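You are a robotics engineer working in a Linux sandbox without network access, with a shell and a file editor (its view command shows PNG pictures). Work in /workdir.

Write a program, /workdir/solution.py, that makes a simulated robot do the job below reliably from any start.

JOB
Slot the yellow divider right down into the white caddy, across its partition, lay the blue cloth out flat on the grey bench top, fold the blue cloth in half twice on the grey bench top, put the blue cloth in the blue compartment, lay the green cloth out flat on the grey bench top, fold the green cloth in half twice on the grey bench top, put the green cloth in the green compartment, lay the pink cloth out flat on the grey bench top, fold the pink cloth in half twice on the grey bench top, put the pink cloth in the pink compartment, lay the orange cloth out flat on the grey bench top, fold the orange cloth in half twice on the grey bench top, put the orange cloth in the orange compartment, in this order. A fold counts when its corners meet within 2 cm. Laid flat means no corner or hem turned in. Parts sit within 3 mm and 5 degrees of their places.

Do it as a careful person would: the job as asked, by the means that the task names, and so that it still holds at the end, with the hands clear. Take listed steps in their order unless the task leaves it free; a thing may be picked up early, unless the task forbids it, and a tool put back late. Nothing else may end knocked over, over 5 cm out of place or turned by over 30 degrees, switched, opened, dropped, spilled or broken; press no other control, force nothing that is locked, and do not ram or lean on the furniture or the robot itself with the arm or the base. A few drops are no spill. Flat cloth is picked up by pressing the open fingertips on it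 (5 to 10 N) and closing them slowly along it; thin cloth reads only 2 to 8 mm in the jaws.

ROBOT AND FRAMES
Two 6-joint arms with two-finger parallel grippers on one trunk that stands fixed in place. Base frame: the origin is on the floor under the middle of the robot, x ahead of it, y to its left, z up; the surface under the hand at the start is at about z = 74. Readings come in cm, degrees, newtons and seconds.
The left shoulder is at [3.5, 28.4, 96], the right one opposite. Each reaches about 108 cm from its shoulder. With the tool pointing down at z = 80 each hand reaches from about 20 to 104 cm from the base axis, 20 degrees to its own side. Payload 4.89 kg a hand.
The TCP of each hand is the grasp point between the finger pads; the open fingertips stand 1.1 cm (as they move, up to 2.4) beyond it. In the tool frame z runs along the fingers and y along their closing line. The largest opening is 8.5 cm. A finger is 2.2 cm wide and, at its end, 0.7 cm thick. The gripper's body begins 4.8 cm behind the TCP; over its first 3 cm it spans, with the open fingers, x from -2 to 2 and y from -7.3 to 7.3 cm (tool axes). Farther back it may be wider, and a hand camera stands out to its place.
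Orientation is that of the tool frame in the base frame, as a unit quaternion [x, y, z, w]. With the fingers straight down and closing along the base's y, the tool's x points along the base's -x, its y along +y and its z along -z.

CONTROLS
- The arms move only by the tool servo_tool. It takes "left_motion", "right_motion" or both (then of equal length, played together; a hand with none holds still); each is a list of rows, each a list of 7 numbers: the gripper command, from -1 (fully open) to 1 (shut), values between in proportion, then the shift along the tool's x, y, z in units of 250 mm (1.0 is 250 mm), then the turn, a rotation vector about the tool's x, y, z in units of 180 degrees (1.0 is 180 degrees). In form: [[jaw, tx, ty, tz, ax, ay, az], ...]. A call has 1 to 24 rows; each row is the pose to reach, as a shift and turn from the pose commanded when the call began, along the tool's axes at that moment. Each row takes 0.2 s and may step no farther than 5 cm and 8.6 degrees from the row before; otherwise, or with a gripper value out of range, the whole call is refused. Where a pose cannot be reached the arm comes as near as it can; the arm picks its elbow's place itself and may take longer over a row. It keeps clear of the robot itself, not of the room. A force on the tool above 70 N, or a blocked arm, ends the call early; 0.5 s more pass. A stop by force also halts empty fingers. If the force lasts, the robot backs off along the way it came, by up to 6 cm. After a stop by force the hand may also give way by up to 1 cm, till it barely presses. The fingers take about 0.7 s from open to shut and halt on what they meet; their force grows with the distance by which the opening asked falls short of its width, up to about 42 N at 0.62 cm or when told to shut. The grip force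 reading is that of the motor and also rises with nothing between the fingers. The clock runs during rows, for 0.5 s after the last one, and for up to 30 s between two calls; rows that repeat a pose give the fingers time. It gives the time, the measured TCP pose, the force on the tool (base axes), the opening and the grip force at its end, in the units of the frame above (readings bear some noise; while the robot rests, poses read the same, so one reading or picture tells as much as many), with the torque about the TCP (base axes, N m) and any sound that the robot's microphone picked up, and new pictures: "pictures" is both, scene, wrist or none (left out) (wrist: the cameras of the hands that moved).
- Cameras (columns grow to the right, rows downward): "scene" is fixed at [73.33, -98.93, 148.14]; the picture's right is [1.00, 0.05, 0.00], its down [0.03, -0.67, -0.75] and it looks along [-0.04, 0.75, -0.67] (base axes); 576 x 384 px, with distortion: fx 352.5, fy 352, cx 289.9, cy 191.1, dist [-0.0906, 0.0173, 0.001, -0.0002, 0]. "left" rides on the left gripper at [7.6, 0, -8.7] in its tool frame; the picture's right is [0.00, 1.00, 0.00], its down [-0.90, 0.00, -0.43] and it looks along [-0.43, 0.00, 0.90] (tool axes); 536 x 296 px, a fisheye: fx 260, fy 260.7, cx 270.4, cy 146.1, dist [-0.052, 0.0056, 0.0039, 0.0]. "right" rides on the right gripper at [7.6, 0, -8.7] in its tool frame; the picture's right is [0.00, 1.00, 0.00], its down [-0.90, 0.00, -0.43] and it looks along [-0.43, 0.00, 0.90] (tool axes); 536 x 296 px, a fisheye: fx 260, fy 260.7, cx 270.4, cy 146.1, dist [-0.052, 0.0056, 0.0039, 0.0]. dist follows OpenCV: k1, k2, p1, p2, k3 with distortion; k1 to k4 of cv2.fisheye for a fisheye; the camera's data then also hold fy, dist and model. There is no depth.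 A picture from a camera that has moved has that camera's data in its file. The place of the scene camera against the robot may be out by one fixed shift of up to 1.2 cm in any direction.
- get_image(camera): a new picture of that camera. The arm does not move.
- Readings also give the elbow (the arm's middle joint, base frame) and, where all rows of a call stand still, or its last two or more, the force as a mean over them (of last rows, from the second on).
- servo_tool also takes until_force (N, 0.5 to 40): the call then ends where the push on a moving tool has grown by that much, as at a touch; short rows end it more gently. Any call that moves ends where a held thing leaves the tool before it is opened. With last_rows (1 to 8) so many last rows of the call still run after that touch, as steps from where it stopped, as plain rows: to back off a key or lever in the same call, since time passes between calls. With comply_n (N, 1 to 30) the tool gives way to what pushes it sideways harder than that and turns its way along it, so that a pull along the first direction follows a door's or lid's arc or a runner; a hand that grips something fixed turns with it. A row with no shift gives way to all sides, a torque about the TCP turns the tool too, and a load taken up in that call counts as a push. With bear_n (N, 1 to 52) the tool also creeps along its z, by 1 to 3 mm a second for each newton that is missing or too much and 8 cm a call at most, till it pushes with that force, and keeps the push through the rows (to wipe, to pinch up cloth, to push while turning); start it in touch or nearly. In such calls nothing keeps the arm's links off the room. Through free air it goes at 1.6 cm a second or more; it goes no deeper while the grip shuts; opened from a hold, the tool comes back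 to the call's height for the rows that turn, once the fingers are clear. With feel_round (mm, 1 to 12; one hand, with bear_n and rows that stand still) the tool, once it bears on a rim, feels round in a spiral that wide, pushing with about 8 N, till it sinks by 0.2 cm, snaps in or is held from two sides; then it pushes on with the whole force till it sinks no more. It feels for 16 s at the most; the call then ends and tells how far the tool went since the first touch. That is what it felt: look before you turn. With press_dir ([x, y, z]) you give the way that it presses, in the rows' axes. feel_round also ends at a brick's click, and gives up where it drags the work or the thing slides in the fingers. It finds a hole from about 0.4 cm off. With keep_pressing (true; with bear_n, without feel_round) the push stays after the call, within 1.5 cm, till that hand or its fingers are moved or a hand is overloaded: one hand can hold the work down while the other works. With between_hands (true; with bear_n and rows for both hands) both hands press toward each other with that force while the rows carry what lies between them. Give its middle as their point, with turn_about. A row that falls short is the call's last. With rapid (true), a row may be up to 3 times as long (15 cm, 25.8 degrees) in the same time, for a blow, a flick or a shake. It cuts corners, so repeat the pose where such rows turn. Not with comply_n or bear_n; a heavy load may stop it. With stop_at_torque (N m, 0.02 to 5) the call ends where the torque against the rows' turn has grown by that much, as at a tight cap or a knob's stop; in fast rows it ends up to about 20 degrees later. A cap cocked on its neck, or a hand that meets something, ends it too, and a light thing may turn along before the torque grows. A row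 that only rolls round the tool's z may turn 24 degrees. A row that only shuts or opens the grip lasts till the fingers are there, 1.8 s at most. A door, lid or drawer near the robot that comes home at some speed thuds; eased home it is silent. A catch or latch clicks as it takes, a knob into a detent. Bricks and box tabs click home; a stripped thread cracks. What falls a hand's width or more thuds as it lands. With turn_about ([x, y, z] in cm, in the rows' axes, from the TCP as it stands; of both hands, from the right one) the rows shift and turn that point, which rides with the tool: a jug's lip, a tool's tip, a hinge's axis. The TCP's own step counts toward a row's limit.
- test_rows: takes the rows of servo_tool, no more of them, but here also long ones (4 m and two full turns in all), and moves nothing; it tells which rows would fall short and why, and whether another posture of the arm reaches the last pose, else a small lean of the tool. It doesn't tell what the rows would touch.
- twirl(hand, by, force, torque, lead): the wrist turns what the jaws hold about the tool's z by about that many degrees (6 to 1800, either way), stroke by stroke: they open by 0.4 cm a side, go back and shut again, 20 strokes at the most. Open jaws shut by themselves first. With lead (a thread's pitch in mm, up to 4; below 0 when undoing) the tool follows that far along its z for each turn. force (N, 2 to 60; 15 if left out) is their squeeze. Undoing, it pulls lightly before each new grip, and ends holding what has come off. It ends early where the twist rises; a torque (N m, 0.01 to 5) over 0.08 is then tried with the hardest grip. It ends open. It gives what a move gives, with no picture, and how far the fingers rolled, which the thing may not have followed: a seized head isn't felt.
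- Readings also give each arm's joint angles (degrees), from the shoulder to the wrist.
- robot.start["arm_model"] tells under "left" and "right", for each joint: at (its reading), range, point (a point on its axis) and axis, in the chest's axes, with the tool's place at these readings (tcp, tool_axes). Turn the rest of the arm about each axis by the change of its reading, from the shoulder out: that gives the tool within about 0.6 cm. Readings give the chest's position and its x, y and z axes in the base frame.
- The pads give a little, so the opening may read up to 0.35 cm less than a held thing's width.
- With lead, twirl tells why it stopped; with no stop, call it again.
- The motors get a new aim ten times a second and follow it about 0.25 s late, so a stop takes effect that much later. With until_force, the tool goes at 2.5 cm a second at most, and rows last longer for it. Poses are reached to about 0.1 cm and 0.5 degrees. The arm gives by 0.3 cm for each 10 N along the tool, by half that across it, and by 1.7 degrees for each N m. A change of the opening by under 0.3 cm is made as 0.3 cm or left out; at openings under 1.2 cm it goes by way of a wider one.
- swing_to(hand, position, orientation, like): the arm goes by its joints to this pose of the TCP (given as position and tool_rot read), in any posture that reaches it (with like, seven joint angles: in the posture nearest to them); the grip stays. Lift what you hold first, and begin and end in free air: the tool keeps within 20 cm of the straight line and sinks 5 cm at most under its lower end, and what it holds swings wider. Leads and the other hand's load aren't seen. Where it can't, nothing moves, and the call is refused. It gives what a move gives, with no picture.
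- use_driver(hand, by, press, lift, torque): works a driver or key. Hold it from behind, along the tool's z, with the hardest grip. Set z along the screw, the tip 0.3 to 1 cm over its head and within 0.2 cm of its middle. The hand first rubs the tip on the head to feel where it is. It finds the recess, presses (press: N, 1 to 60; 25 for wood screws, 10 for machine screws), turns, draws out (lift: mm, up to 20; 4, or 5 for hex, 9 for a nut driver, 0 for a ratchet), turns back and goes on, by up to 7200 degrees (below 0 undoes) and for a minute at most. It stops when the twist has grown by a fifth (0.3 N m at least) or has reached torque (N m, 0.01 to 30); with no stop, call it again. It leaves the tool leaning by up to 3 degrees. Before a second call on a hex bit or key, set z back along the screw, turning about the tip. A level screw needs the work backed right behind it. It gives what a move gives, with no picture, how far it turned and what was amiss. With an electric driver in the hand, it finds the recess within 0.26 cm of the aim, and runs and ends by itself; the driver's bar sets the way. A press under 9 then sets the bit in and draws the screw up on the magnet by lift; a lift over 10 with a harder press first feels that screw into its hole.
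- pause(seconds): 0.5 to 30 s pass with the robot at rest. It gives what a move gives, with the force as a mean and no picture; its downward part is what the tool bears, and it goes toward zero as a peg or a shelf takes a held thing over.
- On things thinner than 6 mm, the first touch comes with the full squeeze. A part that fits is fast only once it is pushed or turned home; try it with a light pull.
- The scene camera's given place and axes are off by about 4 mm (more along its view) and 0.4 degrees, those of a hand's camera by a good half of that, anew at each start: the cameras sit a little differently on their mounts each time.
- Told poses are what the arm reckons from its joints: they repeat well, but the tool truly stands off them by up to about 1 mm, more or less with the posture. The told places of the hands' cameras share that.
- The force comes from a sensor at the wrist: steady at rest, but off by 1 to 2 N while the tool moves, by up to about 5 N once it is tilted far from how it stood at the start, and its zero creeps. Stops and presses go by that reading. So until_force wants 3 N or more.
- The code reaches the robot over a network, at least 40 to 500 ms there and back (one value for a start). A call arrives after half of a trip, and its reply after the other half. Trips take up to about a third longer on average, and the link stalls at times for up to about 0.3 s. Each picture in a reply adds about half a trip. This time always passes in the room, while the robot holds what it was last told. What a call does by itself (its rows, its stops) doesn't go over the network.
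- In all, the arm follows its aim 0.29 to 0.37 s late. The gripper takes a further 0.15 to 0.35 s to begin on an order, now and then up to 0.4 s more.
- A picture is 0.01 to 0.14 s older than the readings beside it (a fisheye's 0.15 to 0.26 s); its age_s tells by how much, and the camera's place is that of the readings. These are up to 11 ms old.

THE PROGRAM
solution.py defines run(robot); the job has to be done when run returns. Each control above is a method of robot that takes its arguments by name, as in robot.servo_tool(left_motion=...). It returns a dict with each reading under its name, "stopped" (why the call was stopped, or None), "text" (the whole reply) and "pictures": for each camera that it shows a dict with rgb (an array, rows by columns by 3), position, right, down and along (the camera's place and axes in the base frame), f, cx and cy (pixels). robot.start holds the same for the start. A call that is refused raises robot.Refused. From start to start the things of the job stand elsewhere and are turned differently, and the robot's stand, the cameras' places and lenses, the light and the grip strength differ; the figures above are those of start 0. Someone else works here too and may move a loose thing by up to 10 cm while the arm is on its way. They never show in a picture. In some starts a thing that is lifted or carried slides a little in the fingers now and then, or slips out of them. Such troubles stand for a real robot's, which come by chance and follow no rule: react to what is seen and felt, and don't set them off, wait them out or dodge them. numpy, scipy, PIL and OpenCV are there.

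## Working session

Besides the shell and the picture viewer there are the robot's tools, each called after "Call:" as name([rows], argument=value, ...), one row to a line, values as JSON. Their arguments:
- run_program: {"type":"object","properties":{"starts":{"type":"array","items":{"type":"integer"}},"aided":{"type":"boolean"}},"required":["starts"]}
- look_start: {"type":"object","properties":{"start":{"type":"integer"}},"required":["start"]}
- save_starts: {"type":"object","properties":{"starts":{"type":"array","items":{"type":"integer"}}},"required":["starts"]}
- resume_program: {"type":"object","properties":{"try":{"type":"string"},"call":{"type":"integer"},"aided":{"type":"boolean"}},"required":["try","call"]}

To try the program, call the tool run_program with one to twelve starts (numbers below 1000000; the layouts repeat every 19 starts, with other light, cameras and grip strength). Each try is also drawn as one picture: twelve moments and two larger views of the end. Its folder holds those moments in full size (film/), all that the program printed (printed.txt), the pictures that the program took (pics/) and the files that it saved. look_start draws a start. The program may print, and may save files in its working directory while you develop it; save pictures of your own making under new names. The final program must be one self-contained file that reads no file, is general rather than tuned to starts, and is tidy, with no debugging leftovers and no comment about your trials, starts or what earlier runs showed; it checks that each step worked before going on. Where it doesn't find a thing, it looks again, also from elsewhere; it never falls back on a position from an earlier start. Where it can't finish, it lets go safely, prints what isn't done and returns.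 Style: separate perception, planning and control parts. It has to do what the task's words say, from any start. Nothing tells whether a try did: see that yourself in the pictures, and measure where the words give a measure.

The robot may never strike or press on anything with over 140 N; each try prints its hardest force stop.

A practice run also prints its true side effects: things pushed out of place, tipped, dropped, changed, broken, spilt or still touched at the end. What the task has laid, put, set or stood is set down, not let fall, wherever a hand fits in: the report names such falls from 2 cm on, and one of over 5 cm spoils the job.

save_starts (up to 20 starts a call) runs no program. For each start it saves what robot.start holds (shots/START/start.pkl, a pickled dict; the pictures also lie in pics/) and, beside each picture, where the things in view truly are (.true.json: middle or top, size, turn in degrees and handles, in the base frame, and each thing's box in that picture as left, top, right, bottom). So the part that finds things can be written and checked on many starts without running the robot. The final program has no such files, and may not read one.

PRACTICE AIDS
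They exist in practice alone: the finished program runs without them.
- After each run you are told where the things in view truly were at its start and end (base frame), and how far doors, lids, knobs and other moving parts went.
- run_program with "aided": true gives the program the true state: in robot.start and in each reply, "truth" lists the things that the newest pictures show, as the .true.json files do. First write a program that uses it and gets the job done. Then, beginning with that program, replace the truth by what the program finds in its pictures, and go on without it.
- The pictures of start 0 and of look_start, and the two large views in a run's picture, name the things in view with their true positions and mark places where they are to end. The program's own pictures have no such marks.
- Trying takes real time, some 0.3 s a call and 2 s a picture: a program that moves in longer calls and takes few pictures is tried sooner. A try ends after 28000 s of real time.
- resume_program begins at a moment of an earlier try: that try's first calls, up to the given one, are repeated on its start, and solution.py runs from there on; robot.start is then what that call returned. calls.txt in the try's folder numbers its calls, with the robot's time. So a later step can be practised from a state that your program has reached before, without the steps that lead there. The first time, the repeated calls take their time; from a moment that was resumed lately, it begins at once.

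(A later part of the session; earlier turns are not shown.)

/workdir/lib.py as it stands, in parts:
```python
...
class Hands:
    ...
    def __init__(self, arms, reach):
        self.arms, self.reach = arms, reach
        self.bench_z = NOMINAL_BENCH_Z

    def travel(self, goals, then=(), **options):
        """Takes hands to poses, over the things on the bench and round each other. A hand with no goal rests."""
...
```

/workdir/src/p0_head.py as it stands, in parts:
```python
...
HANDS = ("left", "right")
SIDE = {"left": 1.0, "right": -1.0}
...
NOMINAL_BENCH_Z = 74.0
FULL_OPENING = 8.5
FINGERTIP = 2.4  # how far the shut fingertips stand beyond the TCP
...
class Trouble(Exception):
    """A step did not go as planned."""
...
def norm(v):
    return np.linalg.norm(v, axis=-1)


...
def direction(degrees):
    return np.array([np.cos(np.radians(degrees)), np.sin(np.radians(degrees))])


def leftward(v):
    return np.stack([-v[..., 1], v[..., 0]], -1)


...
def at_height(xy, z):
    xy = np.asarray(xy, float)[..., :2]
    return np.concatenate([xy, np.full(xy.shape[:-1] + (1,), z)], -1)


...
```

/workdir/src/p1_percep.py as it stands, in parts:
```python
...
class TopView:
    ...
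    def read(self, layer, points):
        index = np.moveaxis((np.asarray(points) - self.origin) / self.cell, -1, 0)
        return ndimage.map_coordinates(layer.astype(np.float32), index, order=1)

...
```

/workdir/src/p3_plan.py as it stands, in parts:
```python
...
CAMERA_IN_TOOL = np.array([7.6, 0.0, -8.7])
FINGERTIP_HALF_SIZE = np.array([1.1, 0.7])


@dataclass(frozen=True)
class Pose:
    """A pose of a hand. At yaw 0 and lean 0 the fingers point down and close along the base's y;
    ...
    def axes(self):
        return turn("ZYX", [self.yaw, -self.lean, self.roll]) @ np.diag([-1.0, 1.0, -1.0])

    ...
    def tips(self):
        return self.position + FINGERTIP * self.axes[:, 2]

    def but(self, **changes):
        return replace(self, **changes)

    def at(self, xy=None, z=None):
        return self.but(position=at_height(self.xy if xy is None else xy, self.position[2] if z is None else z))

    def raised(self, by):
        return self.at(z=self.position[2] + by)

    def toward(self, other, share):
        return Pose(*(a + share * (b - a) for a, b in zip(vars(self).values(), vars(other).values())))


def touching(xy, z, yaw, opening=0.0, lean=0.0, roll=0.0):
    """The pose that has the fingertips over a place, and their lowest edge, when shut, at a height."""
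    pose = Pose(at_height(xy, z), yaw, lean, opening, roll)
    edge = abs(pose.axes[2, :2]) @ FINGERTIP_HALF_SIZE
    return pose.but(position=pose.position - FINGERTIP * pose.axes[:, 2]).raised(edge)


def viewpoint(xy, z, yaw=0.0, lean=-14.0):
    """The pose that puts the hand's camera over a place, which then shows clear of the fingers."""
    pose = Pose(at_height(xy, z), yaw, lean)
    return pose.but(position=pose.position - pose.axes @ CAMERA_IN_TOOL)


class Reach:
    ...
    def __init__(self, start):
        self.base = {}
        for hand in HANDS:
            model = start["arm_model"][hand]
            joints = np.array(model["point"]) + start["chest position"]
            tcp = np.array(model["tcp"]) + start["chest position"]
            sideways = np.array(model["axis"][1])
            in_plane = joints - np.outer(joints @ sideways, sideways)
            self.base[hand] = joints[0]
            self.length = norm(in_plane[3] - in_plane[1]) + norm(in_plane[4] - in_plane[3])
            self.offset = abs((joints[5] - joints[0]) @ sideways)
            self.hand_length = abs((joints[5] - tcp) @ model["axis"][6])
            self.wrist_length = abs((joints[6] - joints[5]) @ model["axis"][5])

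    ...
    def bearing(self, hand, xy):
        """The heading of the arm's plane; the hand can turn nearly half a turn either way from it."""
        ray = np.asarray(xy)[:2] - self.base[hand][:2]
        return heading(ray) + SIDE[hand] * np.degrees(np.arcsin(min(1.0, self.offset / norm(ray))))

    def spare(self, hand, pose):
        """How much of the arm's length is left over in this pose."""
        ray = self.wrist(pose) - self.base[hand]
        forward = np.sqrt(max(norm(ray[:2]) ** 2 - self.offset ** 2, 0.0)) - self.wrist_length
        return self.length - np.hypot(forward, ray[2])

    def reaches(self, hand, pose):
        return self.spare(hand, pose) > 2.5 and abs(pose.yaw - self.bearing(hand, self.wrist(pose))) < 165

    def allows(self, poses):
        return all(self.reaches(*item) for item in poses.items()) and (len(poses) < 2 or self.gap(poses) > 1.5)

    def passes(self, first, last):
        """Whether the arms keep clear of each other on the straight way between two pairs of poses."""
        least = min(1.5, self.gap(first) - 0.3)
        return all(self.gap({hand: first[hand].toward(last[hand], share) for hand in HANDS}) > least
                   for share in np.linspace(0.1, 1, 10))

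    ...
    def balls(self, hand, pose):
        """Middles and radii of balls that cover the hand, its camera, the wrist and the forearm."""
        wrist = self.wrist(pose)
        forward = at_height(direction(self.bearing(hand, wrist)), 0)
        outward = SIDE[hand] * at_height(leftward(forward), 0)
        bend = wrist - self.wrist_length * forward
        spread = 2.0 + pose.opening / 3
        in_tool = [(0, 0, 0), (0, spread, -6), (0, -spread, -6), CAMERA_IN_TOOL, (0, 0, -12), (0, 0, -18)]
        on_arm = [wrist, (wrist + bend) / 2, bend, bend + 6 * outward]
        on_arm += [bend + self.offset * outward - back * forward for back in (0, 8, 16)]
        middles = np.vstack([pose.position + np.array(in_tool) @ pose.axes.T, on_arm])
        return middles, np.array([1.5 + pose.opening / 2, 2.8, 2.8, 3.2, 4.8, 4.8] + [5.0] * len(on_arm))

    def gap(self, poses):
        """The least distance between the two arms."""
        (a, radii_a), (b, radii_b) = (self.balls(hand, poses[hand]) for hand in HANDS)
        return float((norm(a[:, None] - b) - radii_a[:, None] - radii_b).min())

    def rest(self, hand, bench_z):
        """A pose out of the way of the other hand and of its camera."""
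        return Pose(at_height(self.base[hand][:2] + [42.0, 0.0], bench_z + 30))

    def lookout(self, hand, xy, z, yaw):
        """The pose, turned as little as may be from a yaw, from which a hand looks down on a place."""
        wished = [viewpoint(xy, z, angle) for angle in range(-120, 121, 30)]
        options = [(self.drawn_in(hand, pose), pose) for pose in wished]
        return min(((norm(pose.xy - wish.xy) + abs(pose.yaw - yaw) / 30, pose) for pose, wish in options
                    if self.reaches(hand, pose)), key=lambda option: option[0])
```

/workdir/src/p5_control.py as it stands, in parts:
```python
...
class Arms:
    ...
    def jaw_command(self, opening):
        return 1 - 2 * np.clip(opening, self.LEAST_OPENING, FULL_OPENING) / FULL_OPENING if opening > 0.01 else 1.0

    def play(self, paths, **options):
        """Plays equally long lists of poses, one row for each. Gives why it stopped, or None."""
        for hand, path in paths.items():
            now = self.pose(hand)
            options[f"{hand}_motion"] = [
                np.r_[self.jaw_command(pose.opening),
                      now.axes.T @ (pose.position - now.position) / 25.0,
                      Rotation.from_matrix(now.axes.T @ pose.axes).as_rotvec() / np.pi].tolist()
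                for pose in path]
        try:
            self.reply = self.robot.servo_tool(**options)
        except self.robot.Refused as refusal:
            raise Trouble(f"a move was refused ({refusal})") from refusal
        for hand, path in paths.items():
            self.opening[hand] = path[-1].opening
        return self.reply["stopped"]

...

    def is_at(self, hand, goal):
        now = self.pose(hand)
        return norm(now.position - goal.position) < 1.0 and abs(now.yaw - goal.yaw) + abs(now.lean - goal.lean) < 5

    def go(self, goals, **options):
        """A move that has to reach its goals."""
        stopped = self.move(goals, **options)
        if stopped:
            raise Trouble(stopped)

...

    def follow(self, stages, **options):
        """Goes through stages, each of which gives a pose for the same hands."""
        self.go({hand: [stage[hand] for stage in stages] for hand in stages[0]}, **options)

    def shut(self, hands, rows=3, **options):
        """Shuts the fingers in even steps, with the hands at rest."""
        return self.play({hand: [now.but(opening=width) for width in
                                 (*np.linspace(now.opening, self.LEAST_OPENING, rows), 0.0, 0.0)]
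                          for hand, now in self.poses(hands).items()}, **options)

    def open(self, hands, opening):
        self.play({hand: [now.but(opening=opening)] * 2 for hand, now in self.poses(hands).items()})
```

```bash
cd /workdir && python3 - <<'EOF'
s=open('src/p3_plan.py').read()
a=s.index('def touching'); b=s.index('def viewpoint')
s=s[:a]+'''def touching(xy, z, yaw, opening=0.0, tilt=(0.0, 0.0)):
    """The pose that has the fingertips over a place and their lowest edge at a height.

    'tilt' points the way that the wrist leans; its length is the angle.
    """
    pose = Pose(at_height(xy, z), yaw, -direction(yaw) @ tilt, opening, -leftward(direction(yaw)) @ tilt)
    edge = abs(pose.axes[2, :2]) @ (FINGERTIP_HALF_SIZE + [0, opening / 2])
    return pose.but(position=2 * pose.position - pose.tips).raised(edge)


'''+s[b:]
s=s.replace("return self.position + FINGERTIP * self.axes[:, 2]","return self.position + (FINGERTIP - FINGER_RISE * (self.opening / FULL_OPENING) ** 2) * self.axes[:, 2]")
s=s.replace("FINGERTIP_HALF_SIZE = np.array([1.1, 0.7])\n","FINGERTIP_HALF_SIZE = np.array([1.1, 0.7])\nFINGER_RISE = 1.3  # how far the fingertips draw back as they open\n")
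s=s.replace('''        self.base = {}
''','''        self.bench_z = NOMINAL_BENCH_Z
        self.base = {}
''')
a=s.index('    def reaches'); b=s.index('    def passes')
s=s[:a]+'''    def reaches(self, hand, pose):
        wrist = self.wrist(pose)
        return (wrist[0] > self.base[hand][0] + 15 and self.spare(hand, pose) > 2.5
                and abs(pose.yaw - self.bearing(hand, wrist)) < 165)

    def allows(self, *stages):
        return all(all(self.reaches(*item) for item in poses.items()) and self.gap(self.with_rests(poses)) > 1.5
                   for poses in stages)

'''+s[b:]
s=s.replace('''        in_tool = [(0, 0, 0), (0, spread, -6), (0, -spread, -6), CAMERA_IN_TOOL, (0, 0, -12), (0, 0, -18)]
''','''        in_tool = [(0, pose.opening / 2, 0), (0, -pose.opening / 2, 0), (0, spread, -6), (0, -spread, -6),
                   CAMERA_IN_TOOL, (0, 0, -12), (0, 0, -18)]
''').replace("np.array([1.5 + pose.opening / 2, 2.8,","np.array([2.0, 2.0, 2.8,")
a=s.index('    def rest('); b=s.index('    def lookout')
s=s[:a]+'''    def rest(self, hand, yaw=0.0):
        """A pose out of the way of the other hand and of its camera."""
        return Pose(at_height(self.base[hand][:2] + [40.0, SIDE[hand] * 8.0], self.bench_z + 30),
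                    float(np.clip(yaw, -120, 120)))

    def with_rests(self, poses, now=None):
        return {hand: poses.get(hand) or self.rest(hand, now[hand].yaw if now else 0.0) for hand in HANDS}

    def route(self, now, goals):
        """The stages that take the hands to goals, over the things on the bench and round each other."""
        goals = self.with_rests(goals, now)
        clear = self.bench_z + FINGERTIP + 7
        first, last = ({hand: pose.at(z=max(pose.position[2], clear)) for hand, pose in poses.items()}
                       for poses in (now, goals))
        ways = [[]] + [[{**first, hand: last[hand]}] for hand in HANDS]
        for hand in HANDS:
            aside = self.rest(hand, first[hand].yaw)
            ways.append([{**first, hand: aside}, {**last, hand: aside}])
        apart = [self.with_rests({}, poses) for poses in (first, last)]
        via = next((via for via in ways if all(map(self.passes, [first] + via, via + [last]))), apart)
        return [first, *via, last, goals]

'''+s[b:]
s=s.replace('''                    if self.reaches(hand, pose)), key=lambda option: option[0])''','''                    if self.allows({hand: pose})), key=lambda option: option[0], default=(np.inf, None))''')
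open('src/p3_plan.py','w').write(s)

s=open('src/p5_control.py').read()
a=s.index('    def play('); b=s.index('    def is_at')
s=s[:a]+'''    def rows(self, paths):
        """The controls' arguments for equally long lists of poses, one row for each."""
        now = self.poses()
        return {f"{hand}_motion": [np.r_[self.jaw_command(pose.opening),
                                         now[hand].axes.T @ (pose.position - now[hand].position) / 25.0,
                                         Rotation.from_matrix(now[hand].axes.T @ pose.axes).as_rotvec() / np.pi
                                         ].tolist() for pose in path] for hand, path in paths.items()}

    def paths(self, stages, step, step_turn=8.0):
        """Divides the straight ways between stages into rows. Each stage gives poses for the same hands."""
        paths = {hand: [pose] for hand, pose in self.poses(stages[0]).items()}
        for stage in stages:
            legs = {hand: (paths[hand][-1], stage[hand]) for hand in paths}
            count = int(np.ceil(max(max(norm(b.position - a.position) / step, 1,
                                        np.hypot(abs(b.yaw - a.yaw) + abs(b.roll - a.roll), b.lean - a.lean) / step_turn)
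                                    for a, b in legs.values())))
            for hand, (a, b) in legs.items():
                paths[hand] += [a.toward(b, (row + 1) / count) for row in range(count)]
        return {hand: path[1:] for hand, path in paths.items()}

    def can_follow(self, stages):
        """Asks the robot whether the arms would get through the stages."""
        paths = {hand: path[:self.MOST_ROWS] for hand, path in self.paths(stages, 100, 120).items()}
        try:
            reply = self.robot.test_rows(**self.rows(paths))
        except self.robot.Refused:
            return True
        return not any("fall short" in key for key in reply)

    def play(self, paths, **options):
        """Plays equally long lists of poses. Gives why it stopped, or None."""
        try:
            self.reply = self.robot.servo_tool(**self.rows(paths), **options)
        except self.robot.Refused as refusal:
            raise Trouble(f"a move was refused ({refusal})") from refusal
        for hand, path in paths.items():
            self.opening[hand] = path[-1].opening
        return self.reply["stopped"]

    def move(self, stages, step=4.5, **options):
        """Moves hands together along straight lines through stages. Gives why it stopped, or None."""
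        paths = self.paths(stages, step)
        while any(paths.values()):
            part = {hand: path[:self.MOST_ROWS] for hand, path in paths.items()}
            stopped, done = self.play(part, **options), self.MOST_ROWS
            if stopped and "left the tool" in stopped and all(self.opening[hand] > 0 for hand in part):
                done = int(np.argmin(sum(norm([pose.position for pose in path] - self.pose(hand).position)
                                         for hand, path in part.items())))
            elif stopped:
                return stopped
            elif "bear_n" not in options and not all(self.is_at(hand, path[-1]) for hand, path in part.items()):
                return "a hand fell short of its goal"
            paths = {hand: path[done:] for hand, path in paths.items()}
        return None

'''+s[b:]
a=s.index('    def go('); b=s.index('    def shut')
s=s[:a]+'''    def follow(self, stages, **options):
        """A move that has to reach its end."""
        stopped = self.move(stages, **options)
        if stopped:
            raise Trouble(stopped)

'''+s[b:]
open('src/p5_control.py','w').write(s)
EOF
grep -rn "fall short" runs/010_start0/log.txt | head -3 | cut -c1-400; grep -n "test_rows" -B3 -A6 src/e9.py | cut -c1-260 | head -40
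```

```text
(no output)
```

```bash
cd /workdir && grep -rn "fall short" runs/*/log.txt runs/*/printed.txt | head -4 | cut -c1-700; grep -n "test_rows" src/*.py | cut -c1-260 | head
```

```text
runs/005_start0/log.txt:20:{'stopped': None, 'text': "right hand would fall short: row 2 (row 2: the arm would meet the robot's body; short by 14.1 cm and 0.0 degrees; no clear posture reaches the last pose from here)", 'right hand would fall short': "row 2 (row 2: the arm would meet the robot's body; short by 14.1 cm and 0.0 degrees; no clear posture reaches the last pose from here)", 'pictures': {}}
runs/005_start0/log.txt:21:{'stopped': None, 'text': 'right hand would fall short: row 2 (row 2: joint 6 at its end (1 is at the shoulder); short by 0.1 cm and 37.0 degrees; another posture of the arm reaches the last pose)', 'right hand would fall short': 'row 2 (row 2: joint 6 at its end (1 is at the shoulder); short by 0.1 cm and 37.0 degrees; another posture of the arm reaches the last pose)', 'pictures': {}}
runs/005_start0/log.txt:22:{'stopped': None, 'text': 'right hand would fall short: row 1 (row 1: the arm would meet the other arm; short by 4.0 cm and 0.0 degrees; no clear posture reaches the last pose from here; it does with the tool turned by [6.0, 14.0, 0.0] degrees about the base axes)', 'right hand would fall short': 'row 1 (row 1: the arm would meet the other arm; short by 4.0 cm and 0.0 degrees; no clear posture reaches the last pose from here; it does with the tool turned by [6.0, 14.0, 0.0] degrees about the base axes)', 'pictures': {}}
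runs/005_start1/log.txt:20:{'stopped': None, 'text': "right hand would fall short: row 2 (row 2: the arm would meet the robot's body; short by 15.0 cm and 0.0 degrees; no clear posture reaches the last pose from here)", 'right hand would fall short': "row 2 (row 2: the arm would meet the robot's body; short by 15.0 cm and 0.0 degrees; no clear posture reaches the last pose from here)", 'pictures': {}}
src/e4.py:31:        r = robot.test_rows(right_motion=rows); print({k: v for k, v in r.items() if k != "truth"})
src/e4.py:33:    r = robot.test_rows(right_motion=[[1, *(R0.T @ (np.array([50, 20, 100]) - p0) / 25), 0, 0, 0]]); print({k: v for k, v in r.items() if k != "truth"})
src/p5_control.py:69:            reply = self.robot.test_rows(**self.rows(paths))
```

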